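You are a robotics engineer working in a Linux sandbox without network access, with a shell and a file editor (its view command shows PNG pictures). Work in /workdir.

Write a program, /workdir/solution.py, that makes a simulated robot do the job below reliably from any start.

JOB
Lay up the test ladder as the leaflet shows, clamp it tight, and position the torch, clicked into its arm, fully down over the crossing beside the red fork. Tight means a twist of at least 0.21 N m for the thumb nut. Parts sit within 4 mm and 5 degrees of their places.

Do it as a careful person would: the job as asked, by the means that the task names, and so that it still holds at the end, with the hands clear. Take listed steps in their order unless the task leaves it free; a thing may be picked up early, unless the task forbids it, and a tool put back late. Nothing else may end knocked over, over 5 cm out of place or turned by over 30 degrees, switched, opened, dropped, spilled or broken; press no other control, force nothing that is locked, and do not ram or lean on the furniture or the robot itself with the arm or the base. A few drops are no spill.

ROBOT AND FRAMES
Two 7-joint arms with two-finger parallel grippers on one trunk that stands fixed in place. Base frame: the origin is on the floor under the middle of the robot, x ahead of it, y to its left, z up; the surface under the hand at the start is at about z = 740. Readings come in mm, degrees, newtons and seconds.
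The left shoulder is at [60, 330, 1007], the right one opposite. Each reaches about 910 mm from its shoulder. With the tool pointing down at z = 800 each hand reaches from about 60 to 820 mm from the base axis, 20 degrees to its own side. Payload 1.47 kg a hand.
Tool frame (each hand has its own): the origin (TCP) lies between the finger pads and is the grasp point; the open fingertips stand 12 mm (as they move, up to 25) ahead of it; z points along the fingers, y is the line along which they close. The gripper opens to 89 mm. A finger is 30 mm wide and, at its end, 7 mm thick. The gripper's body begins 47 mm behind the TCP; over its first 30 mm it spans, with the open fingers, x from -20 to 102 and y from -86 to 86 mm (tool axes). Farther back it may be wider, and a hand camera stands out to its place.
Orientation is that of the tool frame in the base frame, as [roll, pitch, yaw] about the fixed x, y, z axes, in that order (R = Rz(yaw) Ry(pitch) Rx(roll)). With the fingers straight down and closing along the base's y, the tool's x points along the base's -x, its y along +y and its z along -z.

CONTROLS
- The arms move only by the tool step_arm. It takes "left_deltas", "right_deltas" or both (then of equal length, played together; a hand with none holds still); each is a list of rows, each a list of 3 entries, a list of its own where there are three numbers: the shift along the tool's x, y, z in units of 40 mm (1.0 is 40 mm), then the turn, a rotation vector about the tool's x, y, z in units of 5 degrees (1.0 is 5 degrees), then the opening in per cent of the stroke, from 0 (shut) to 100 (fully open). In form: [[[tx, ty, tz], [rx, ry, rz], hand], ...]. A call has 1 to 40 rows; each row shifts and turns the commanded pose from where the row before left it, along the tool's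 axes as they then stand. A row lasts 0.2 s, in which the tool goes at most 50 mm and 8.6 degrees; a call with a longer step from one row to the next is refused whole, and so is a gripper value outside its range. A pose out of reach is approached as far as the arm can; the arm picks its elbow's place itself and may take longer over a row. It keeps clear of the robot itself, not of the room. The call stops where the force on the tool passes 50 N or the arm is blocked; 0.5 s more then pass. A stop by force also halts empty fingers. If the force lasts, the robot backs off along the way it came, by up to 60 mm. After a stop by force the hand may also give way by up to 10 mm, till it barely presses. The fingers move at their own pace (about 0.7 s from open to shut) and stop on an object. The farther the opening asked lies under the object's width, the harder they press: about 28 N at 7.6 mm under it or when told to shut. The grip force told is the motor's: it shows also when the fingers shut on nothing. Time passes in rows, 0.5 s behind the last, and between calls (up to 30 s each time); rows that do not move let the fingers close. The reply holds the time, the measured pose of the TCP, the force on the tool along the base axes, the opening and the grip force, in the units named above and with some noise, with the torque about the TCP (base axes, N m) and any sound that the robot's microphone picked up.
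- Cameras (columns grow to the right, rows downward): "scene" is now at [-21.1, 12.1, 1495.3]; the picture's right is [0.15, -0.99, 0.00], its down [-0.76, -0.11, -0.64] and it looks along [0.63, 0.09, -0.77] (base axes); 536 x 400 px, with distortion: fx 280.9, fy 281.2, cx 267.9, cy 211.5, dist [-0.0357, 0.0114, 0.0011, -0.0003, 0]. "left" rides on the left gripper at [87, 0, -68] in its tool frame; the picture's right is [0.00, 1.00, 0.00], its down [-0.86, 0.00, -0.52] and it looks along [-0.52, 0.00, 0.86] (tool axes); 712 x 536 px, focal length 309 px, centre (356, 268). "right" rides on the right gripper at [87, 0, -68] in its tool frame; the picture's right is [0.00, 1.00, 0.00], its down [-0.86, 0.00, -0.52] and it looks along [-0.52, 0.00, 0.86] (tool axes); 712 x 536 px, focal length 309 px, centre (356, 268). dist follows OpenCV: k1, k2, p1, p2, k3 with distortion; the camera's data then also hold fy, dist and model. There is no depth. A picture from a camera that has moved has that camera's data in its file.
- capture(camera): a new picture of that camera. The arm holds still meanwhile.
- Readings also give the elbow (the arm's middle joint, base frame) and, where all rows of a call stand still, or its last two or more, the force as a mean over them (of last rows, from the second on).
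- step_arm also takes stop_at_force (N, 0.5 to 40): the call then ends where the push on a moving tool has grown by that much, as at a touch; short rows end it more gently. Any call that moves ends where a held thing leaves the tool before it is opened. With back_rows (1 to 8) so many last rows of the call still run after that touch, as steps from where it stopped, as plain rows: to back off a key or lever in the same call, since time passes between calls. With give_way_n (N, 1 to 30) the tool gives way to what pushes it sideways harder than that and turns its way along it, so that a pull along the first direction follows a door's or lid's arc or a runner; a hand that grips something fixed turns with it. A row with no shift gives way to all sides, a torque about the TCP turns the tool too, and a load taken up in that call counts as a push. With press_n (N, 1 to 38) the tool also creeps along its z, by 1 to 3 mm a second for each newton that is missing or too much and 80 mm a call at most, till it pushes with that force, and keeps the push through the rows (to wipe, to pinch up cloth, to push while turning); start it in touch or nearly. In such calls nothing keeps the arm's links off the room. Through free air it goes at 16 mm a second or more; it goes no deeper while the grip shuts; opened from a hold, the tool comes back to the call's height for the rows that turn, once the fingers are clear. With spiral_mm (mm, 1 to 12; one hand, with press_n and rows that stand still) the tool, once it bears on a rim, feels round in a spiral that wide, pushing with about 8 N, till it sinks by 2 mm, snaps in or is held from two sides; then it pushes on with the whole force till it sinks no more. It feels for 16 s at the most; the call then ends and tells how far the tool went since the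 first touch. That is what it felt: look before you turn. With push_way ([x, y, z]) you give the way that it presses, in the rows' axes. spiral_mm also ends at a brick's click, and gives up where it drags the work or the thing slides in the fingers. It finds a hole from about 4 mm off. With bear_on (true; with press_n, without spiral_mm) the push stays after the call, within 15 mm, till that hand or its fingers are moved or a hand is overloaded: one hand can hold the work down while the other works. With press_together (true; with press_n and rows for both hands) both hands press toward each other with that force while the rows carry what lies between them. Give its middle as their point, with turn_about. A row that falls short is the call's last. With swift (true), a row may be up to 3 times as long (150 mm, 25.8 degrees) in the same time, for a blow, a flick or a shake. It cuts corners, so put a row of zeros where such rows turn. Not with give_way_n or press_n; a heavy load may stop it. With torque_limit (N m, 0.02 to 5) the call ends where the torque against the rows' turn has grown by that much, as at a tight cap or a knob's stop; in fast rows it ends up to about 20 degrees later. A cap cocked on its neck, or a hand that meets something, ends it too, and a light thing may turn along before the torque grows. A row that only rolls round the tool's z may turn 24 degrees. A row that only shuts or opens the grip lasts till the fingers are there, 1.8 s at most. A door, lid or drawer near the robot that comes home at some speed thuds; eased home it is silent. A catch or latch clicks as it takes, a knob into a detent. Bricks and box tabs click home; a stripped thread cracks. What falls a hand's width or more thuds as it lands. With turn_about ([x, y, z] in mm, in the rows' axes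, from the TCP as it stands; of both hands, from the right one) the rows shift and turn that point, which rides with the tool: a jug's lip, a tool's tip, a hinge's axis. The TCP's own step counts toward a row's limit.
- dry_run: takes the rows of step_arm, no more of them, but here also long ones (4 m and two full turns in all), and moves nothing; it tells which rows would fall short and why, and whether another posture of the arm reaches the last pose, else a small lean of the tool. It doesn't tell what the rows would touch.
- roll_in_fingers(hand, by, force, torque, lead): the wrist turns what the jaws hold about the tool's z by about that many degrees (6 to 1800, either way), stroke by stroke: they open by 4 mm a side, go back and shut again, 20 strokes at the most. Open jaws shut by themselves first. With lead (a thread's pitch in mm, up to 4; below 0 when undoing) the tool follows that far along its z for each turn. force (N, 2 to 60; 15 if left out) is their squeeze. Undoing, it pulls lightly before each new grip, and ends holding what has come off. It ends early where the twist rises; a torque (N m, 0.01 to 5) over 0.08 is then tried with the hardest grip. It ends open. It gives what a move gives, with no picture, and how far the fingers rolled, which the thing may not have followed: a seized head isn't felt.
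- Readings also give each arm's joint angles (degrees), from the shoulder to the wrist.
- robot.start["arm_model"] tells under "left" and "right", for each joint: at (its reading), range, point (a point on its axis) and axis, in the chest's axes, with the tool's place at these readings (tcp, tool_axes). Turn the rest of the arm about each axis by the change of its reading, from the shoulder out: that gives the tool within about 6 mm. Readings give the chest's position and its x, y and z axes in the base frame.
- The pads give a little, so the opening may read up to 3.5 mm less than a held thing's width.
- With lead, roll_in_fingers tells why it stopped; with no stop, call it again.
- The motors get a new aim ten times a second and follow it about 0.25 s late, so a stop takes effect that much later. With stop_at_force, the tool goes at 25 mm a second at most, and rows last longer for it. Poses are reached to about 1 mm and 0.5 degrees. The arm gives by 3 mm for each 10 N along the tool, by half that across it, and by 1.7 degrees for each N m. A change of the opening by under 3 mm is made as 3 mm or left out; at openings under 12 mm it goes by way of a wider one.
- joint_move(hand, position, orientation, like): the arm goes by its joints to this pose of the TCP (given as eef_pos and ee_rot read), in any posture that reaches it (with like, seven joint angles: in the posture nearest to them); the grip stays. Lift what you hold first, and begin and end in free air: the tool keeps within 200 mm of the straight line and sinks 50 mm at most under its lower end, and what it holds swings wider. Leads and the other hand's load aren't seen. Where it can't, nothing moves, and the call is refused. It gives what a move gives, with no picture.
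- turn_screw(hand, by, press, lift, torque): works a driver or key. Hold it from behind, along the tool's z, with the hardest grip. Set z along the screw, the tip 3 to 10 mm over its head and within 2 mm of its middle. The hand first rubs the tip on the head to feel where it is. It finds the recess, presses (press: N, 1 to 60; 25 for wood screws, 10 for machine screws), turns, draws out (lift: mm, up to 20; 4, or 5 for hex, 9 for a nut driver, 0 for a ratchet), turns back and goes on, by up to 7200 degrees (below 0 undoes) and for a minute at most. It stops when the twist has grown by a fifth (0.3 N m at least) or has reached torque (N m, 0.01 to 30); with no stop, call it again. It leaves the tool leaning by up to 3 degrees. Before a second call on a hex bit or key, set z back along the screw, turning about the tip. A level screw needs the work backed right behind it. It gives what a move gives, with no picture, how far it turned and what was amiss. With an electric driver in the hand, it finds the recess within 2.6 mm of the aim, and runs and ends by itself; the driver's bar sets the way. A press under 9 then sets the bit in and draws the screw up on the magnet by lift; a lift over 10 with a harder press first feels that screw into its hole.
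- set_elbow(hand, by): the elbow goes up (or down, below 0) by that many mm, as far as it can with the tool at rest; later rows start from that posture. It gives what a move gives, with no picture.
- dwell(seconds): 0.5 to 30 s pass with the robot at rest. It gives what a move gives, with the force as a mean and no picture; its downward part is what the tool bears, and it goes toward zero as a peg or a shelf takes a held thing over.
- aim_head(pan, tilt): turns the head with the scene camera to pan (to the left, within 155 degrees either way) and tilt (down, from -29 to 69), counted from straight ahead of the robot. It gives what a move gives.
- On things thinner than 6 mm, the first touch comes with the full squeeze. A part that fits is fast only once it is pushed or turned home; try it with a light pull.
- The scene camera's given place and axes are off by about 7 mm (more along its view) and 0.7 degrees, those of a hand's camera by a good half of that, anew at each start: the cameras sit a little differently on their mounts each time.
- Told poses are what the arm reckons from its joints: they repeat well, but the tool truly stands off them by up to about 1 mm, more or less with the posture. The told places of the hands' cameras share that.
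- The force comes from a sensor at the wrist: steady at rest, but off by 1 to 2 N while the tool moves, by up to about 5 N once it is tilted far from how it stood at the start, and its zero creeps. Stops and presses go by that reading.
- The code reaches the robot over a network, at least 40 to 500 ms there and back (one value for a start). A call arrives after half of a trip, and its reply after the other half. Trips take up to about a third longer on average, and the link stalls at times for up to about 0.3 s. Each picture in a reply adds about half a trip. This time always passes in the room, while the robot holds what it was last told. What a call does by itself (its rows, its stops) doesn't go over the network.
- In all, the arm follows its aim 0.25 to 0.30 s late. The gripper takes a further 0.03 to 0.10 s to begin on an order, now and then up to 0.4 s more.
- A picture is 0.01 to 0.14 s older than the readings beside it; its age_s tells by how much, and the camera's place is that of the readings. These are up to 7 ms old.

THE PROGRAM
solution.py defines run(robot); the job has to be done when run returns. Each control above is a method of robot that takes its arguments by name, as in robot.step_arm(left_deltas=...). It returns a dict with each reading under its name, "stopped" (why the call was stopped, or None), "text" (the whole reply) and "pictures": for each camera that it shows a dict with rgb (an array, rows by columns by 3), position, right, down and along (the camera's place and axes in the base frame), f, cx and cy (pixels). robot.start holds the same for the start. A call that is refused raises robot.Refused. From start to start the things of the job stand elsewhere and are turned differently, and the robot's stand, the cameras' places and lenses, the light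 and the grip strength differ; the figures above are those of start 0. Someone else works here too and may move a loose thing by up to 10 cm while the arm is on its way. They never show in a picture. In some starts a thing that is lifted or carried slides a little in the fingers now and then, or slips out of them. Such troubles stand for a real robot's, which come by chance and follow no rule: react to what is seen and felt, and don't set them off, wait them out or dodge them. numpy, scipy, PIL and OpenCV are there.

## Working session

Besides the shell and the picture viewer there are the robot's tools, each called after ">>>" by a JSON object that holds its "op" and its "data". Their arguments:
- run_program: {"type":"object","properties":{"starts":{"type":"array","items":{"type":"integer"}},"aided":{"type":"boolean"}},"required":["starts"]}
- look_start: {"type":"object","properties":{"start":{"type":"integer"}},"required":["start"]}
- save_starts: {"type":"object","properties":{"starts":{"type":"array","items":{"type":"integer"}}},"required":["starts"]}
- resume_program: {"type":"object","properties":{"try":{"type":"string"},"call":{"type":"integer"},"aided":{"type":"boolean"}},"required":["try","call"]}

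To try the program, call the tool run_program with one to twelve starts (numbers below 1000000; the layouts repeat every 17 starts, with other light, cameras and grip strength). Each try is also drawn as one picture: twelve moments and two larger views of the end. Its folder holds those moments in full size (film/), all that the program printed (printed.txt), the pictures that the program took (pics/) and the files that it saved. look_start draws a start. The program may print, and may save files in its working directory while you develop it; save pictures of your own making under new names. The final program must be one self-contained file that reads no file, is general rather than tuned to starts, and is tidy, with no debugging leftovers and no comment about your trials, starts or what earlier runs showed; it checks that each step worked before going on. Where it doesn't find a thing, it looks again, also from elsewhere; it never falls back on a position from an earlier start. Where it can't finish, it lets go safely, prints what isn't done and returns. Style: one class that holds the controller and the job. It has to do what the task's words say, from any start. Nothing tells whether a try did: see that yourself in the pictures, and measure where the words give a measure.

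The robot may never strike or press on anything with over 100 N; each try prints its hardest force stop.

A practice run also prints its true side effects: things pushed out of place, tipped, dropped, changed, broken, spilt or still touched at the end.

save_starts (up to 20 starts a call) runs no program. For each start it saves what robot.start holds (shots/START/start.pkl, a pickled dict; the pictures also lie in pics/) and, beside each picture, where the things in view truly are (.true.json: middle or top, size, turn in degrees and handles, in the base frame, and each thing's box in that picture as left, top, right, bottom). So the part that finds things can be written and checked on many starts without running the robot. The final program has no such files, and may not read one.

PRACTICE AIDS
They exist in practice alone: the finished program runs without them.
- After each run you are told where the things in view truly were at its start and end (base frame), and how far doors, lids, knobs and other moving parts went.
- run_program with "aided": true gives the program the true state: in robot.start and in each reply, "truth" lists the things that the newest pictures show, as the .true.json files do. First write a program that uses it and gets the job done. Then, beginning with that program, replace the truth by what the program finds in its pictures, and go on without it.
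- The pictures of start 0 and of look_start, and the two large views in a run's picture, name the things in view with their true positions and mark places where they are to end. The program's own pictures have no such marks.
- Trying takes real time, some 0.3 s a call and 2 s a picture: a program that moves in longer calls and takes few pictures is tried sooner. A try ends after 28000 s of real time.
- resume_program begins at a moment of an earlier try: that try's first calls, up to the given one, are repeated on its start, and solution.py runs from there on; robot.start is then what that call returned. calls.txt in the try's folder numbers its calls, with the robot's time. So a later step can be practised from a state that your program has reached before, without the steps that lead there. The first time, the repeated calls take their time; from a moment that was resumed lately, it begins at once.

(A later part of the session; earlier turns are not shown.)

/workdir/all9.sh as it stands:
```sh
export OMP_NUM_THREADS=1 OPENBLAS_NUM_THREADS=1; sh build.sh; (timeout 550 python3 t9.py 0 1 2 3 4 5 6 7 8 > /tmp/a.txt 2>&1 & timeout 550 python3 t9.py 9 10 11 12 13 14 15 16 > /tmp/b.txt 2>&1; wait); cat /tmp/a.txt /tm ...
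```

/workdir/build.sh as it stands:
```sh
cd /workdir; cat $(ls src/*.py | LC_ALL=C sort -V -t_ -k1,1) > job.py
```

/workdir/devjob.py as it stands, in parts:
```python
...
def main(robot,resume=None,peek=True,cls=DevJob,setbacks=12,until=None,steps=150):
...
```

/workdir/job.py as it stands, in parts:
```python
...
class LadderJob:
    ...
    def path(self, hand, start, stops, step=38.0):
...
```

```bash
cd /workdir; cat src/h_handle.py
```

```text
    # ------------------------------------------------------------ handling

    def holds(self, hand, width):
        return width - 4.5 < self.gap(hand) < width + 2.5

    def let_go(self, hand, gap):
        """Open the fingers and draw them back."""
        self.load = None
        self.set_gap(hand, gap)
        self.feel(hand, raised(1.5, self.aim(hand)) @ shift(0, 0, -HOVER), 10)
        self.settle(hand)

    def hover(self, hand, stance):
        self.gaps[hand] = stance.gap
        self.travel(hand, raised(1.5, stance.tool) @ shift(0, 0, -HOVER), stance.tool)

    def grip(self, hand, stance, width):
        """Go in from hovering and shut the fingers on something of this width."""
        if self.feel(hand, stance.tool) < 3.5:
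            self.set_gap(hand, 0)
        if self.gaps[hand] or not self.holds(hand, width):
            self.failures.append((hand, stance.tool))
            self.let_go(hand, stance.gap)
            raise RuntimeError("a grip missed")

    def approach(self, plan):
        """Measure the part from close by and hover over it; returns the plan made anew, or None."""
        hand, part, seat = plan.hand, plan.part, plan.part.seat
        views = [self.look_across(hand, part, plan.pick.tool)]
        self.hover(hand, plan.pick)
        if not self.confirm(part, views + [self.look(hand)]) or part.seat is not seat:
            return None
        plan = self.plan(part, plan.goal, plan.final, [hand], plan.own and self.improvise(part, [hand]))
        if plan:
            ends = [raised(stance.lift, stance.tool) for stance in (plan.pick, plan.put)]
            if not self.route(hand, *ends, part.kind.width, self.world(part), Record(kind=part.kind, held=plan.held)):
                self.failures += [(hand, plan.pick.tool), (hand, plan.put.tool)]
                raise RuntimeError(f"there is no clear way for a {part.kind.name}")
            self.hover(hand, plan.pick)
        return plan

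    def take(self, plan):
        hand, part = plan.hand, plan.part
        self.grip(hand, plan.pick, part.kind.width)
        held = plan.held.copy()
        held[[0, 2], 3] = apply(np.linalg.inv(self.pose(hand)), part.pose[:3, 3])[[0, 2]]
        self.forget(part)
        self.load = Record(part=part, kind=part.kind, held=held, plan=plan, returned=False)
        if self.feel(hand, raised(plan.pick.lift, self.aim(hand)), 15) > 4:
            self.failures.append((hand, plan.pick.tool))
            raise RuntimeError(f"a {part.kind.name} is stuck")

    def set_down(self, hand, stance, pose):
        """Leave the load at this pose, and see where it has come to lie."""
        part = self.load.part
        part.pose, part.seat = pose, seat_near(part.kind, pose, TOLERANCE)[0]
        self.parts.append(part)
        self.let_go(hand, stance.gap)
        self.check(hand, part)

    def ease_in(self, hand, kind, tool):
        """Help a part that bears on the rim of its seat to find its way in; tells how far over the tool's goal it is."""
        if kind in (PIN, NUT):
            self.spiral(hand)
        else:
            axis, force = (X, 5) if kind is TORCH else ((tool @ self.load.held)[:3, 2], 9)
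            for lengthwise, sideways in ((0, 0), (4, 0), (-4, 0), (0, 4), (0, -4), (8, 0), (-8, 0), (12, 0), (-12, 0)):
                goal = shift(*lengthwise * axis + sideways * np.cross(Z, axis)) @ tool
                self.move(hand, raised(4, self.aim(hand)), raised(self.aim(hand)[2, 3] - tool[2, 3] + 4, goal))
                if self.feel(hand, raised(-1, goal), force) < 1 + kind.leeway:
                    break
        return self.pose(hand)[2, 3] - tool[2, 3]

    def deliver(self, plan):
        """Bring the load to its goal."""
        hand, kind = plan.hand, plan.part.kind
        tool = plan.put.tool @ plan.held @ np.linalg.inv(self.load.held)
        self.travel(hand, raised(plan.put.lift, tool), plan.put.tool)
        height = self.feel(hand, raised(-1, tool)) - 1
        if plan.final and height > kind.leeway:
            height = self.ease_in(hand, kind, tool)
        if plan.final and height > kind.leeway + 1:
            self.failures.append((hand, plan.put.tool))
            self.feel(hand, raised(plan.put.lift, self.aim(hand)), 15)
            raise RuntimeError(f"a {kind.name} would not go into its seat")
        if plan.final and kind is TORCH:
            self.click_in(hand)
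            self.set_down(hand, plan.put, raised(TORCH_UP - RING_UP, ring_pose(*self.setting, self.sunk)))
        else:
            self.set_down(hand, plan.put, plan.goal)

    def carry_out(self, plan):
        plan = self.approach(plan)
        if plan:
            self.take(plan)
            self.deliver(plan)

    def check(self, hand, part):
        """Measure a part that the hand has just left."""
        self.confirm(part, [self.look(hand), self.look_across(hand, part, self.pose(hand) @ shift(0, 0, HOVER))])

    def put_back(self):
        """After a setback, take the load back to where it lay, or else straight down; if it is gone, note where."""
        load, hand, pick = self.load, self.load.plan.hand, self.load.plan.pick
        if not self.holds(hand, load.kind.width):
            self.clues.append((*apply(self.pose(hand), load.held[:3, 3])[:2], PLATE))
            self.inspected = None
            return self.let_go(hand, pick.gap)
        if not load.returned and np.linalg.norm((self.aim(hand) - pick.tool)[:2, 3]) > 5:
            load.returned = True
            self.travel(hand, raised(pick.lift, pick.tool), pick.tool)
        lowest = apply(self.aim(hand) @ load.held, load.kind.points)[:, 2].min()
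        self.feel(hand, raised(BENCH - lowest - 1, self.aim(hand)), 7)
        self.set_down(hand, pick, self.pose(hand) @ load.held)

    # ------------------------------------------------------------ making room

    def work_on(self, parts, planner):
        """Carry out what the planner finds for these parts. Failing that, look for them anew, and then make room."""
        plan, doubted, self.doubted = planner(), self.doubted, False
        if plan:
            self.carry_out(plan)
        elif doubted:
            self.make_room(parts, planner)
        else:
            self.doubted = True
            for part in parts:
                self.lose(part)

    def make_room(self, parts, planner):
        """Move what is in the way of these parts, or get them out into the open, by the gentlest means that will do."""
        def plucking(kinds=(PIN, NUT)):
            return first_of(self.plan_pluck(part) for part in parts if part.kind in kinds)

        def nudging(**manner):
            return first_of(self.plan_nudge(part, **manner) for part in parts + blockers)

        blockers = list(self.blockers(parts, planner))
        plan = (first_of(map(self.plan_aside, blockers)) or self.swing_aside(planner) or nudging(gripping=True)
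                or plucking() or self.swing_aside(plucking) or nudging(gripping=False)
                or plucking(BENT) or nudging(gripping=False, anywhere=True))
        if not plan:
            raise RuntimeError(f"a {parts[0].kind.name} cannot be moved")
        if hasattr(plan, "way"):
            self.nudge(plan)
        else:
            self.carry_out(plan)

    def blockers(self, parts, planner):
        """The loose parts near these without which the planner would find a way."""
        near = bundle([solid for part in parts for solid in placed(part.pose, part.kind.solids)])
        for other in self.parts:
            origin = other.pose
            if other.seat is None and not any(other is part for part in parts) \
                    and clearance(apply(origin, other.kind.points), near, 90) < 90:
                other.pose = raised(-500, origin)
                helps, other.pose = planner(), origin
                if helps:
                    yield other

    def swing_aside(self, planner):
        """Set the stand so that the planner finds a way, and return that; None if no setting helps."""
        before = self.setting
        for setting in SPARE_SETTINGS:
            self.note_stand(setting, self.sunk)
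            helps = planner()
            self.note_stand(before, self.sunk)
            if helps:
                self.set_stand(setting, 4)
                return planner()
        return None

    def nudge(self, plan):
        """Slide a part along the bench; it is looked for afterwards."""
        hand, part = plan.hand, plan.part
        self.hover(hand, plan)
        self.failures.append((hand, plan.tool))
        self.lose(part)
        if plan.gap:
            self.grip(hand, plan, part.kind.width)
            self.feel(hand, shift(*plan.way + 1.5 * Z) @ self.aim(hand), 12)
        elif self.feel(hand, raised(-5, plan.tool), 3) < 15:
            poses = self.path(hand, self.aim(hand), [shift(*plan.way) @ self.aim(hand)], 4.0)
            self.play(hand, poses, press_n=9 if part.kind in BENT else 4, push_way=self.down(hand))
            self.aims[hand] = self.told_pose(hand)
            self.feel(hand, raised(4, self.aim(hand)), 10)
        self.clues[-1] = self.clues[-1] + plan.way / 2
        self.let_go(hand, plan.gap)

    # ------------------------------------------------------------ clamping

    def tighten(self, nut):
        """Screw down a nut that sits on its stud."""
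        world, best = self.world(nut), None
        pose = shift(*nut.seat[:2, 3], nut.pose[2, 3])
        for hand, spin in product(self.hands, SPINS):
            tool = pose @ spin @ NUT.grips[0]
            strokes = np.array([raised(height, tool) @ turn(Z, angle) for height, angle in product((0, HOVER), range(-60, 61, 15))])
            cost = (60 * self.posture(hand, strokes).strain.max() + 5 * (hand in self.parked)
                    - min(self.rooms(hand, strokes, apply(shift(0, 0, -12), self.hand_points(NUT.gaps[0])), world)))
            if not best or cost < best.cost:
                best = Record(cost=cost, hand=hand, tool=tool, gap=NUT.gaps[0])
        hand, stopped = best.hand, None
        self.hover(hand, best)
        self.grip(hand, best, NUT.width)
        while not stopped and self.pose(hand)[2, 3] > best.tool[2, 3] - 11:
            stopped = self.call("roll_in_fingers", hand=hand, by=1800, lead=THREAD_PITCH, torque=NUT_TORQUE)
        self.aims[hand] = self.told_pose(hand)
        nut.pose = raised(self.pose(hand)[2, 3] - best.tool[2, 3], pose)
        self.let_go(hand, NUT.gaps[0])
        self.check(hand, nut)
        if "twist" not in (stopped or "") or nut.seat is None or nut.pose[2, 3] > nut.seat[2, 3] + 3:
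            raise RuntimeError("a nut did not come tight")
        self.tight.append(nut.seat)

    # ------------------------------------------------------------ the torch and its stand

    def note_stand(self, setting, sunk):
        self.setting, self.sunk = setting, float(np.clip(sunk, 0, CARRIAGE_TRAVEL))
        self.stand = stand_solids(*setting, self.sunk)

    def ring_offset(self, setting):
        """How far the ring is from where this setting would bring it."""
        return np.linalg.norm((ring_pose(*setting) - ring_pose(*self.setting))[:3, 3])

    def drag(self, setting, torch=None):
        """Swing the mast and slide the boom, by the ring or by the torch in it, which is pressed home if need be."""
        width, height = (TORCH.width, 46) if torch else (RING_WIDTH, -12)
        before, best, points = self.setting, None, self.hand_points(width + 17)
        count = int(max(abs(setting - before) / (3, 6))) + 2
        rings = np.array([ring_pose(*between, self.sunk) for between in np.linspace(before, setting, count)])
        worlds = []
        for end in (setting, before):
            self.note_stand(end, self.sunk)
            worlds.append(self.world(torch))
        for hand, flip, lean in product(self.hands, (0, 180), both_ways(15, 30)):
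            tools = rings @ shift(0, 0, height) @ turn(Y, 180 + lean) @ turn(Z, flip) @ shift(0, 0, 6 - fingertip(width))
            arm = self.posture(hand, np.concatenate([tools, tools @ shift(0, 0, -HOVER)]))
            room = min(min(self.rooms(hand, tool, points, world)) for tool, world in zip(tools[[-1, 0], None], worlds))
            cost = 60 * arm.strain.max() + 0.3 * abs(lean) + 99 * (room < 2 or np.ptp(arm.roll) > 180)
            cost += self.taboo(hand, tools[0])
            if not best or cost < best.cost:
                best = Record(cost=cost, hand=hand, tool=tools[0], tools=tools, gap=width + 17)
        hand = best.hand
        self.hover(hand, best)
        self.grip(hand, best, width)
        stopped = self.play(hand, np.array([*best.tools[1:], best.tools[-1]]))
        if torch and not (self.clicked and self.sunk > CARRIAGE_TRAVEL - 2):
            self.press_home(hand)
        self.steer(hand, best.tools[-1])
        self.note_stand(stand_setting((self.pose(hand) @ np.linalg.inv(best.tool) @ rings[0])[:3, 3]), self.sunk)
        if torch:
            torch.pose = raised(TORCH_UP - RING_UP, ring_pose(*self.setting, self.sunk))
        self.let_go(hand, best.gap)
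        if torch:
            self.check(hand, torch)
        if stopped:
            raise RuntimeError(f"the stand would not move: {stopped}")

    def set_stand(self, setting, within=1.5):
        """Bring the empty ring to this setting."""
        for _ in range(5):
            place = [ring_pose(*self.setting, self.sunk)[:3, 3]]
            views = self.survey(place)
            if not (self.measure_ring(views) or self.measure_ring(self.survey(place, views))):
                raise RuntimeError("the torch ring was not found")
            if self.ring_offset(setting) < within:
                return
            self.drag(setting)
        raise RuntimeError("the stand could not be set")

    def click_in(self, hand):
        """Click the torch into the ring in which it stands, and lower it over the crossing."""
        here = self.pose(hand)
        self.press_home(hand)
        self.steer(hand, shift(*CROSSING - ring_pose(*self.setting)[:3, 3]) @ here)
        self.note_stand(stand_setting((ring_pose(*self.setting) + self.pose(hand) - here)[:3, 3]), self.sunk)

    def press_home(self, hand):
        """Press on the torch till the carriage is at its stop, and harder if it hasn't clicked yet."""
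        for force in (17, 25, 33):
            self.feel(hand, raised(-70, self.aim(hand)), force)
            if self.clicked:
                break
        self.note_stand(self.setting, CARRIAGE_TRAVEL)
```

```bash
cd /workdir; cat > solution.py <<'E'
import sys; sys.path.insert(0,'/workdir')
import devjob
def run(robot): devjob.main(robot)
E
sh all9.sh
```

```text
0 19 moves 7 s
   long bar[4.0, 447.0, 747.0]z[-0.98, 0.2, 0.0]->[29.0, 0.0, 767.0] l C52 [t8 g20 c14] [t8 g19 c29 d0] 0s
1 18 moves 6 s

2 19 moves 6 s
   long bar[-25.0, 465.0, 748.0]z[0.99, -0.17, 0.04]->[29.0, 0.0, 767.0] l C38 [t6 g28 c3] [t8 g19 c26 d0] 0s
3 23 moves 9 s
   pin[110.0, -120.0, 758.0]z[0.75, 0.0, 0.67] ASIDE->[116.0, -480.0, 763.0] l C66 [t13 g26 c15] [t54 g24 c26 d0] 3s
   long bar[-5.0, 400.0, 759.0]z[1.0, 0.0, -0.0]->[29.0, 0.0, 767.0] l C82 [t14 g28 c35] [t14 g19 c31 d3] 0s
   lose short bar[-64.0, 455.0, 747.0]z[-0.98, -0.17, 0.0] 0s
   NUDGE short bar[-64.0, 455.0, 747.0]z[-0.98, -0.17, 0.0] gap 20 [-95.0, 0.0, 0.0] left at [-189.0, 449.0, 769.0] z[0.02, 0.14, -0.99] 0s
   short bar[-159.0, 455.0, 747.0]z[-0.98, -0.17, 0.0]->[-61.0, 0.0, 767.0] l C71 [t13 g20 c29] [t13 g19 c27 d0] 0s
4 20 moves 6 s
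   pin[-180.0, 2.0, 747.0]z[-1.0, -0.02, -0.01]->[-0.0, -115.0, 767.0] r C72 [t55 g26 c35] [t36 g24 c15 d4] 1s
5 19 moves 9 s

6 22 moves 53 s
   pin[-44.0, 246.0, 747.0]z[-0.06, 1.0, -0.03] ASIDE->[-140.0, -240.0, 763.0] l C99 [t30 g26 c11] [t62 g24 c45 d0] 3s
   lose pin[110.0, -170.0, 759.0]z[0.75, 0.03, 0.66] 3s
     improvise [0. 0.] True [-1.6, -1.1, -0.9] [13.2, 181.9, 108.7, 12.7, 2.5] 21s
   OWN [0.39, 0.05, -0.92]
   pin[110.0, -170.0, 759.0]z[0.75, 0.03, 0.66] ASIDE->[-140.0, -520.0, 747.0] l C156 [t23 g20 c23] [t23 g24 c9 d0] 36s
   pin[-140.0, -520.0, 747.0]z[0.71, 0.71, 0.0]->[-0.0, -115.0, 767.0] r C73 [t36 g26 c13] [t54 g24 c45 d7] 1s
7 21 moves 22 s
   pin[152.0, -287.0, 763.0]z[0.0, 0.0, 1.0] ASIDE->[68.0, -480.0, 763.0] r C81 [t36 g26 c21] [t36 g24 c10 d0] 9s
   long bar[-13.0, 387.0, 759.0]z[-1.0, -0.09, 0.0]->[29.0, 0.0, 767.0] l C40 [t0 g28 c3] [t0 g19 c29 d0] 0s
8 19 moves 9 s
   long bar[29.0, 422.0, 762.0]z[-1.0, -0.04, 0.0]->[29.0, 0.0, 767.0] l C46 [t28 g28 c7] [t0 g19 c31 d0] 0s
9 23 moves 17 s
   pin[146.0, -247.0, 763.0]z[0.0, -0.0, 1.0]->[-0.0, -115.0, 767.0] l C79 [t36 g26 c45] [t36 g24 c20 d0] 3s
   lose long bar[-4.0, 479.0, 747.0]z[-0.91, 0.42, -0.0] 0s
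   NUDGE long bar[-4.0, 479.0, 747.0]z[-0.91, 0.42, -0.0] gap 0 [-95.0, 0.0, 0.0] left at [-7.0, 477.0, 783.0] z[0.56, 0.32, -0.77] 0s
   long bar[-99.0, 479.0, 747.0]z[-0.91, 0.42, -0.0] ASIDE->[148.0, -520.0, 747.0] l C85 [t8 g28 c19] [t8 g24 c7 d0] 1s
   short bar[-38.0, 355.0, 763.0]z[1.0, -0.04, -0.03]->[-61.0, 0.0, 767.0] l C45 [t17 g28 c7] [t8 g19 c28 d0] 0s
10 20 moves 5 s

11 22 moves 96 s
   pin[-70.0, 242.0, 746.0]z[0.07, 1.0, -0.01] ASIDE->[-156.0, -240.0, 763.0] l C93 [t37 g26 c12] [t54 g24 c33 d0] 1s
   lose nut[118.0, -215.0, 753.0]z[0.71, 0.05, 0.71] 1s
     improvise [0. 0.] False [0.7, 2.5, 0.3] [6.0, 152.0, 202.9, 11.0, 3.9] 18s
     improvise [ 2. 90.] False [-0.3, -0.4, -0.4] [5.4, 32.1, 219.2, 10.0, 4.1] 20s
     improvise [45. 50.] True [-1.4, -2.6, -2.4] [6.0, 39.8, 225.8, 10.8, 3.4] 24s
   STAND [45. 50.] 66s
     improvise [45. 50.] True [-1.4, -2.6, -2.4] [6.0, 39.8, 225.8, 10.8, 3.4] 23s
   OWN [-0.13, 0.45, -0.88]
   nut[118.0, -215.0, 753.0]z[0.71, 0.05, 0.71] ASIDE->[-172.0, 60.0, 748.0] r C118 [t28 g42 c35] [t46 g39 c14 d0] 90s
12 19 moves 6 s

13 20 moves 25 s
   lose nut[129.0, -225.0, 748.0]z[-0.0, 0.0, 1.0] 5s
   STAND [ 2. 90.] 8s
   nut[129.0, -225.0, 748.0]z[-0.0, 0.0, 1.0]->[-46.0, -163.0, 808.0] r C31 [t8 g42 c13] [t8 g39 c2 d0] 11s
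   torch[211.0, 13.0, 756.0]z[0.65, -0.76, -0.01] ASIDE->[148.0, -440.0, 754.0] r C108 [t22 g44 c33] [t18 g44 c5 d0] 0s
14 20 moves 10 s
   nut[33.0, -40.0, 769.0]z[-0.0, 0.0, 1.0] ASIDE->[-172.0, -140.0, 748.0] l C74 [t0 g35 c13] [t0 g39 c7 d0] 1s
   pin[206.0, -177.0, 763.0]z[-0.0, -0.0, 1.0]->[-0.0, -115.0, 767.0] l C89 [t45 g26 c47] [t45 g24 c30 d7] 2s
   long bar[68.0, 375.0, 762.0]z[-1.0, 0.04, 0.01]->[29.0, 0.0, 767.0] l C49 [t29 g28 c8] [t12 g19 c31 d0] 0s
   short bar[-53.0, 312.0, 759.0]z[-1.0, -0.01, -0.0]->[-61.0, 0.0, 767.0] l C46 [t0 g20 c15] [t0 g19 c29 d0] 0s
   nut[75.0, 247.0, 749.0]z[-0.0, 0.0, -1.0] ASIDE->[-140.0, -500.0, 756.0] l C192 [t56 g42 c30] [t34 g39 c11 d0] 0s
15 22 moves 40 s
   torch[138.0, -33.0, 774.0]z[-1.0, -0.0, 0.01] ASIDE->[140.0, -150.0, 836.0] l C37 [t38 g44 c8] [t54 g44 c23 d0] 1s
   lose nut[46.0, 25.0, 769.0]z[0.0, -0.0, 1.0] 2s
     improvise [0. 0.] True [-3.2, -3.0, -3.0] [1.6, 79.0, 179.8, 11.1, 4.2] 14s
   OWN [-0.0, 0.0, -1.0]
   nut[46.0, 25.0, 769.0]z[0.0, -0.0, 1.0] ASIDE->[-172.0, -180.0, 748.0] l C69 [t0 g42 c13] [t0 g39 c1 d0] 24s
16 21 moves 16 s
   long bar[11.0, 445.0, 748.0]z[-0.94, -0.33, 0.05] ASIDE->[4.0, 460.0, 747.0] l C83 [t3 g28 c3] [t13 g24 c9 d3] 1s
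   short bar[-4.0, 340.0, 759.0]z[1.0, 0.0, -0.0]->[-61.0, 0.0, 767.0] l C39 [t8 g28 c4] [t8 g19 c26 d0] 0s
   nut[15.0, -347.0, 754.0]z[0.53, 0.59, 0.61] ASIDE->[-28.0, -500.0, 756.0] l C146 [t40 g42 c14] [t0 g39 c1 d0] 5s
```

```bash
cd /workdir; cat src/c_move.py src/e_survey.py src/f_track.py
```

```text
# ---------------------------------------------------------------- the robot at work

def explore(start, end, passable):
    """Stops from start to end, found by growing a tree of passable legs from each; None if the trees never meet."""
    chance, ends, trees = np.random.default_rng(0), np.array([start, end]), ([[start]], [[end]])
    turns = [*ends[:, :3, :3], *((swing(pose[:3, 2], -Z) @ pose)[:3, :3] for pose in ends)]

    def nearest(tree, pose):
        tips = np.array([way[-1] for way in tree])
        return tree[np.argmin(np.linalg.norm((tips - pose) * (50, 50, 50, 1), axis=(1, 2)))]

    for attempt in range(900):
        tree, target = trees[attempt % 2], np.eye(4)
        target[:3, 3] = chance.uniform(ends[:, :3, 3].min(0) - (220, 150, 0), ends[:, :3, 3].max(0) + (80, 150, 90 + attempt / 2))
        target[:3, :3] = turns[chance.integers(4)]
        way = nearest(tree, target)
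        stop, reach = way[-1].copy(), chance.choice((25, 50, 100))
        stop[:3, 3] += reach * unit(target[:3, 3] - stop[:3, 3] if chance.random() < 0.7 else chance.normal(size=3) + Z)
        stop = stop @ turn(turn_vector(np.linalg.inv(stop) @ target), chance.choice((0, 0, 0.25, 1)))
        if passable(way[-1], stop):
            tree.append(way + [stop])
            other = nearest(trees[1 - attempt % 2], stop)
            if passable(stop, other[-1]):
                stops, kept = (tree[-1] + other[::-1])[::-1 if attempt % 2 else 1], [0]
                while kept[-1] < len(stops) - 1:
                    farther = range(len(stops) - 1, kept[-1] + 1, -1)
                    kept.append(next((k for k in farther if passable(stops[kept[-1]], stops[k])), kept[-1] + 1))
                return [stops[k] for k in kept[1:]]
    return None


class LadderJob:
    """The controller of both arms and the job that they do."""

    def __init__(self, robot):
        self.robot, self.readings = robot, robot.start
        chest = np.array(robot.start["chest position"])
        self.shoulders = {hand: chest + robot.start["arm_model"][hand]["point"][0] for hand in HANDS}
        self.aims = {hand: self.told_pose(hand) for hand in HANDS}
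        self.gaps = {hand: STROKE for hand in HANDS}
        self.jig = {hand: np.eye(4) for hand in HANDS}
        self.mounts = {hand: np.eye(4) for hand in HANDS}
        self.balances = {hand: np.zeros(3) for hand in HANDS}
        self.hands, self.parked, self.parts = list(HANDS), set(), []
        self.fixtures, self.stand = fixture_solids(), stand_solids(0, 0)
        self.setting, self.sunk, self.clicked = np.zeros(2), 0.0, False
        self.clues, self.tight, self.inspected = [], [], None
        self.begun = self.doubted = False
        self.leaflet = leaflet_solids(shift(205, 60, BENCH), 330)
        self.skins, self.failures, self.load, self.patience = {}, [], None, MOST_SETBACKS

    # ------------------------------------------------------------ moving

    def call(self, control, **arguments):
        self.readings = getattr(self.robot, control)(**arguments)
        self.clicked |= "snap" in str(self.readings.get("heard"))
        return self.readings["stopped"]

    def told_pose(self, hand):
        """The tool's pose in the base frame."""
        pose = shift(*self.readings[hand + "_eef_pos"])
        pose[:3, :3] = Rotation.from_euler("xyz", self.readings[hand + "_ee_rot"], degrees=True).as_matrix()
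        return pose

    def pose(self, hand):
        return np.linalg.inv(self.jig[hand]) @ self.told_pose(hand)

    def aim(self, hand):
        return np.linalg.inv(self.jig[hand]) @ self.aims[hand]

    def down(self, hand):
        """The way down, in the tool's axes."""
        return (-Z @ self.aim(hand)[:3, :3]).tolist()

    def gap(self, hand):
        return self.readings[hand + "_finger_gap"]

    def shoulder(self, hand):
        return apply(np.linalg.inv(self.jig[hand]), self.shoulders[hand])

    def wrist_angle(self, hand):
        """The last joint's angle, counted about the way back along the tool."""
        model = self.robot.start["arm_model"][hand]
        return -self.readings[hand + "_joint angles"][6] * np.sign(np.dot(model["axis"][6], model["tool_axes"][2]))

    def posture(self, hand, poses):
        """How an arm with its elbow up would stand at these poses, and how near it is to its limits."""
        shoulder = self.shoulder(hand)
        across, along = poses[..., :3, 0], poses[..., :3, 2]
        forearm = behind = poses[..., :3, 3] - 247 * along - shoulder
        for _ in range(4):
            out = unit(forearm - dot(forearm, along)[..., None] * along)
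            wrist = behind - 76 * out
            span = np.linalg.norm(wrist, axis=-1, keepdims=True)
            line = wrist / span
            up = unit(Z - line * line[..., 2:])
            bend = np.arccos(np.clip((span ** 2 + 351.2 ** 2 - 297.7 ** 2) / (702.4 * span), -1, 1)) + np.radians(12.75)
            forearm = np.cos(bend) * line - np.sin(bend) * up
        span, elbow = span[..., 0], wrist - 351.2 * forearm
        back, free = -dot(elbow[..., :2], unit(wrist[..., :2])), FENCE - shoulder[1]
        roll = np.degrees(np.arctan2(dot(np.cross(across, out), along), dot(out, across)))
        twist, pitch = angle_between(np.cross(forearm, along), np.cross(up, line)), angle_between(forearm, along)
        strain = np.max([ramp(span, 600, 646), ramp(span, 290, 220), ramp(abs(roll), 120, 166),
                         ramp(twist, 60, 110), ramp(pitch, 30, 12), ramp(pitch, 130, 160),
                         ramp(back, free - 160, free - 90)], 0)
        return Record(strain=strain, roll=roll, wrist=wrist + shoulder, forearm=forearm)

    def leg(self, hand, start, end, roll, step=38.0):
        """Poses from start to end that keep the last joint, now at `roll`, within its range; and its last angle."""
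        lean = swing(start[:3, 2], end[:3, 2])
        spin = turn_vector(np.linalg.inv(lean @ start) @ end)[2]
        wanted = float(self.posture(hand, end).roll)
        if abs(wanted - roll + spin) > 200:
            spin -= 360 * np.sign(wanted - roll + spin)
        lean, shoulder = turn_vector(lean), self.shoulder(hand)[:2]
        track = np.linspace(start[:3, 3], end[:3, 3], 40)
        if np.linalg.norm(end[:2, 3] - start[:2, 3]) > 150:
            radii = np.linspace(*(np.linalg.norm(pose[:2, 3] - shoulder) for pose in (start, end)), 40)
            track[:, :2] = shoulder + unit(track[:, :2] - shoulder) * radii[:, None]
        marks = np.concatenate([[0], np.cumsum(np.linalg.norm(np.diff(track, axis=0), axis=1) + 1e-9)])
        count = int(np.ceil(max(marks[-1] / step, np.hypot(np.linalg.norm(lean), spin) / 6.6, 1)))
        shares = np.arange(1, count + 1)[:, None] / count
        shares = (shares + shares ** 2 * (3 - 2 * shares)) / 2
        poses = np.tile(np.eye(4), (count, 1, 1))
        poses[:, :3, :3] = (Rotation.from_rotvec(shares * lean, degrees=True).as_matrix() @ start[:3, :3]
                            @ Rotation.from_rotvec(shares * spin * Z, degrees=True).as_matrix())
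        poses[:, :3, 3] = np.column_stack([np.interp(shares[:, 0] * marks[-1], marks, line) for line in track.T])
        return poses, wanted

    def path(self, hand, start, stops, step=38.0):
        roll, poses = float(self.posture(hand, start).roll), []
        if np.allclose(start, self.aim(hand), atol=0.01):
            roll += 360 * round((self.wrist_angle(hand) - roll) / 360)
        for stop in stops:
            leg, roll = self.leg(hand, start, stop, roll, step)
            poses, start = poses + list(leg), stop
        return np.array(poses)

    def rows(self, hand, poses):
        steps = np.linalg.inv([self.aim(hand), *poses[:-1]]) @ poses
        opening = float(np.clip(100 * self.gaps[hand] / STROKE, 0, 100))
        return [[(step[:3, 3] / 40).tolist(), (spin / 5).tolist(), opening] for step, spin in zip(steps, turn_vector(steps))]

    def play(self, hand, poses, **options):
        """Run the tool through these poses; tells why it stopped, if it did."""
        self.parked.discard(hand)
        rows, stopped = self.rows(hand, poses), None
        while rows and not stopped:
            stopped, rows = self.call("step_arm", **{hand + "_deltas": rows[:40]}, **options), rows[40:]
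        self.aims[hand] = self.told_pose(hand) if stopped else self.jig[hand] @ poses[-1]
        return stopped

    def settle(self, hand):
        """In free air, take the tool's pose for its aim if the two have come apart; tells by how much they had."""
        miss = np.linalg.inv(self.aims[hand]) @ self.told_pose(hand)
        miss = max(np.linalg.norm(miss[:3, 3]), 1.6 * np.linalg.norm(turn_vector(miss)))
        if miss > 1.6:
            self.aims[hand] = self.told_pose(hand)
        return miss

    def move(self, hand, *stops, step=38.0):
        """Go through free air."""
        stopped = self.play(hand, np.array([*self.path(hand, self.aim(hand), stops, step), stops[-1]]))
        if stopped:
            raise RuntimeError(f"the {hand} hand was stopped: {stopped}")
        if self.settle(hand) > 8:
            raise RuntimeError(f"the {hand} hand fell short of its goal")

    def raise_elbow(self, hand):
        """Undo the twist that the shoulder gathers from move to move."""
        if abs(self.readings[hand + "_joint angles"][2]) > 30:
            self.call("set_elbow", hand=hand, by=150)
            self.aims[hand] = self.told_pose(hand)

    def feel(self, hand, goal, force=4.5):
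        """Go slowly toward the goal till something is touched; tells how far short of it the tool stands."""
        short = np.inf
        for step in (4.0, 2.0, 2.0):
            stopped = self.play(hand, self.path(hand, self.aim(hand), [goal], step), stop_at_force=force)
            if stopped and "as much as was asked" not in stopped:
                raise RuntimeError(f"the {hand} hand was stopped: {stopped}")
            before, short = short, float(np.linalg.norm(self.pose(hand)[:3, 3] - goal[:3, 3]))
            if not stopped or short < 2.5 or short > before - 3:
                break
        return short

    def spiral(self, hand):
        """Push straight down and feel round for a hole or a stud."""
        self.play(hand, np.array([self.aim(hand)] * 4), press_n=9, push_way=self.down(hand), spiral_mm=5)
        self.aims[hand] = self.told_pose(hand)

    def steer(self, hand, goal):
        """Bring a tool that drags something over the goal, aiming past it by what friction holds it back."""
        for _ in range(5):
            miss = (goal - self.pose(hand))[:2, 3]
            if 0.7 < np.linalg.norm(miss) < 12:
                self.play(hand, np.array([shift(*0.8 * miss, 0) @ self.aim(hand)] * 2))

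    def set_gap(self, hand, gap):
        self.gaps[hand] = gap
        self.play(hand, np.array([self.aim(hand)] * 2))

    # ------------------------------------------------------------ keeping clear

    def loose_solids(self, *left_out):
        return [solid for part in self.parts if not any(part is other for other in left_out)
                for solid in placed(part.pose, part.kind.solids)]

    def world(self, *left_out):
        """All known solids but those of the parts left out. A torch that is missing may stand in its holder or ring."""
        solids = self.fixtures + self.stand + self.leaflet + self.loose_solids(*left_out)
        if self.missing(TORCH) and not (self.load and self.load.kind is TORCH):
            solids += placed(IN_HOLDER, TORCH.solids) + placed(ring_pose(*self.setting, self.sunk), TORCH.solids) * self.begun
        return bundle(solids)

    def hand_points(self, gap):
        gap = round(gap)
        if gap not in self.skins:
            self.skins[gap] = np.concatenate(
                [skin(finger_solids(gap), 4), skin(linkage_solids(gap), 8), skin(HAND_BODY, 14)])
        return self.skins[gap]

    def hand_corners(self, gap):
        return np.concatenate([solid.corners for solid in finger_solids(gap) + linkage_solids(gap) + HAND_BODY])

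    def rooms(self, hand, poses, points, world, enough=15.0):
        """Pose by pose, the clearance of these points of the tool and of the wrist."""
        arm = self.posture(hand, poses)
        for pose, wrist, forearm in zip(poses, arm.wrist, arm.forearm):
            balls = np.array([apply(pose, -220 * Z), apply(pose, -255 * Z), wrist, wrist - 70 * forearm, wrist - 140 * forearm])
            yield min(clearance(apply(pose, points), world, enough), clearance(balls, world, 55 + enough) - 55)

    def clear(self, hand, poses, points, world, needed):
        rooms = self.rooms(hand, poses, points, world, max(np.max(needed) + 1, 3))
        return all(room >= need for room, need in zip(rooms, np.broadcast_to(needed, len(poses))))

    def route(self, hand, start, end, gap, world, load=None):
        """The stops of a low, clear way between two poses, or None. A load stays over the bench."""
        ends, points, margin, growth, front = np.array([start, end]), self.hand_points(gap), 12.0, 0.07, -np.inf
        if load:
            points = np.concatenate([points, apply(load.held, load.kind.points)])
            margin, growth, front = 14 + 0.07 * load.kind.half, 0.12, min(*ends[:, 0, 3], -140) - 3
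        at_ends = np.array(list(self.rooms(hand, ends, points, world, margin)))
        allowed = max(0.999, self.posture(hand, start).strain + 0.01)

        def passable(*stops):
            poses = self.path(hand, stops[0], stops[1:], 18.0)
            distances = np.linalg.norm(poses[:, None, :3, 3] - ends[:, :3, 3], axis=2)
            needed = np.minimum((at_ends - 1.5 + growth * distances).min(1), margin)
            return (poses[:, 0, 3].min() > front and self.posture(hand, poses).strain.max() <= allowed
                    and self.clear(hand, poses, points, world, needed))

        if not load and passable(start, end):
            return [end]
        detours = product((30, 60, 100, 140, 190), (0, 60, 130), (0, 70), (0, 70))
        for rise, pull, *backs in sorted(detours, key=lambda detour: np.dot(detour, (1, 0.4, 1.5, 1.5))):
            first, last = (pose @ shift(0, 0, -back) for pose, back in zip(ends, backs))
            high = [first.copy(), last.copy()]
            for stop in high:
                stop[:2, 3] += pull * unit((self.shoulder(hand) - stop[:3, 3])[:2])
                stop[0, 3], stop[2, 3] = max(stop[0, 3], front + 3), max(first[2, 3], last[2, 3]) + rise
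            stops = [first] * bool(backs[0]) + high + [last] * bool(backs[1]) + [end]
            if passable(start, *stops):
                return stops
        return explore(start, end, passable)

    def in_reach(self, hand, stops):
        poses = self.path(hand, self.aim(hand), stops)
        poses = poses[np.unique(np.linspace(0, len(poses) - 1, 40).round().astype(int))]
        return "every row is in reach" in self.robot.dry_run(**{hand + "_deltas": self.rows(hand, poses)})

    def way_to(self, hand, goal):
        """A clear way for the hand and what it holds that the arm can follow, or None."""
        stops = self.route(hand, self.aim(hand), goal, max(self.gap(hand), self.gaps[hand]), self.world(), self.load)
        return stops if stops and self.in_reach(hand, stops) else None

    def travel(self, hand, goal, onward):
        """Go to the goal, from where the tool is to go on to the pose `onward`."""
        self.park(other_hand(hand))
        stops = self.way_to(hand, goal)
        if stops is None:
            self.failures.append((hand, onward))
            raise RuntimeError(f"the {hand} hand has no clear way")
        self.move(hand, *stops)
        self.raise_elbow(hand)

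    def park(self, hand):
        """Take an idle hand up and aside, out of the other's way."""
        if hand in self.parked:
            return
        side, shoulder = (1 if hand == "left" else -1), self.shoulder(hand)
        heading = side * max(12.0, np.degrees(np.arctan2(620 - side * shoulder[1], -shoulder[0])))
        goal = shift(*shoulder[:2], 1060) @ turn(Z, heading) @ shift(410, 0, 0) @ turn(Z, 100 * side) @ turn(Y, 180)
        self.gaps[hand] = STROKE if self.gaps[hand] == 0 else self.gaps[hand]
        stops = self.route(hand, self.aim(hand), goal, self.gaps[hand], self.world())
        self.move(hand, *(stops or [shift(0, 0, 80) @ self.aim(hand), goal]))
        self.raise_elbow(hand)
        self.parked.add(hand)

    def survey(self, places, earlier=()):
        """Look at each place from two sides other than those of the earlier views; returns all the views."""
        views = list(earlier)
        for place in sorted(np.array(places, float), key=lambda place: self.hands.index(self.nearest_hands(place)[0])):
            cameras, count = [view.pose[:3, 3] for view in best_views(earlier, place, 2)], len(views)
            for hand in np.repeat(self.nearest_hands(place), 2).tolist():
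                view = len(views) < count + 2 and self.look_at(hand, place, 230, insist=0.6, apart_from=cameras)
                if view:
                    views.append(view)
                    cameras.append(view.pose[:3, 3])
        return views

    def look_across(self, hand, part, tool):
        """A near picture of a part along the line on which the tool closes, to go with the one from the tool."""
        centre, across = part.pose[:3, 3], unit(tool[:3, 1] * (1, 1, 0))
        across *= np.copysign(0.7, dot(across, centre - self.shoulder(hand)))
        return self.look_at(hand, centre, 150 + part.kind.half / 2, direction=across - Z, insist=0.8,
                            apart_from=[apply(tool, CAMERA - HOVER * Z)],
                            showing=apply(part.pose, spine(part.kind, (-part.kind.half, part.kind.half))))

    def forget(self, part):
        self.parts = [other for other in self.parts if other is not part]

    def lose(self, part):
        """Count a part as missing; its place is a clue for the search."""
        self.forget(part)
        self.clues.append(part.pose[:3, 3])

    def confirm(self, part, views):
        """Measure a part anew. It is lost if the views, above all the last, don't show it near its place or in its seat."""
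        views = self.cover([view for view in views if view], part)
        found = self.measure(views, [(part.kind, part.pose)], part)
        edges = find_edges(views[-1], placed(found.pose, part.kind.shown), part.kind.colour, 5, 3, 4.0)
        unseated = part.seat is not None and found.seat is not part.seat
        if found.score < 0.5 or unseated or (len(edges.borne) > 15 and support([edges]) < 0.25):
            self.lose(part)
            return False
        part.pose, part.seat = found.pose, found.seat
        return True

    def complete(self):
        return not any(self.missing(kind) for kind, _ in STOCK)

    def review(self, views):
        """Look for missing parts. Loose ones that the views show well are measured anew, for they may have been knocked."""
        self.cover(views)
        for part in [part for part in self.parts if part.seat is None]:
            centre = part.pose[:3, 3]
            near = [view for view in best_views(views, centre) if np.linalg.norm(view.pose[:3, 3] - centre) < 320]
            if len(near) > 1:
                self.confirm(part, near[::-1])
        self.clues = []
        self.detect(views)

    def search_near(self):
        """Look for missing parts where they were last known to be."""
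        clues, self.clues, views = self.clues, [], []
        for _ in range(2):
            if clues and not self.complete():
                views = self.survey(clues, views)
                self.review(views)

    def search_bench(self, kind):
        """Go over the bench, ever more closely, till all parts of this kind are found."""
        for places in (LADDER_PLACES, SURVEY_PLACES, *(FURTHER_PLACES[k:k + 6] for k in range(0, len(FURTHER_PLACES), 6))):
            self.review(self.survey(places))
            if not self.missing(kind):
                return
        self.patience -= MOST_SETBACKS // 4
        raise RuntimeError(f"a {kind.name} was not found")

    def inspect(self):
        """Check that all that was laid up still lies in its seat. The rungs hide the dark bar, but they rest on it."""
        views = self.survey(LADDER_PLACES)
        for part in [part for part in self.parts if part.seat is not None and part.kind is not SHORT_BAR]:
            self.confirm(part, views)
```

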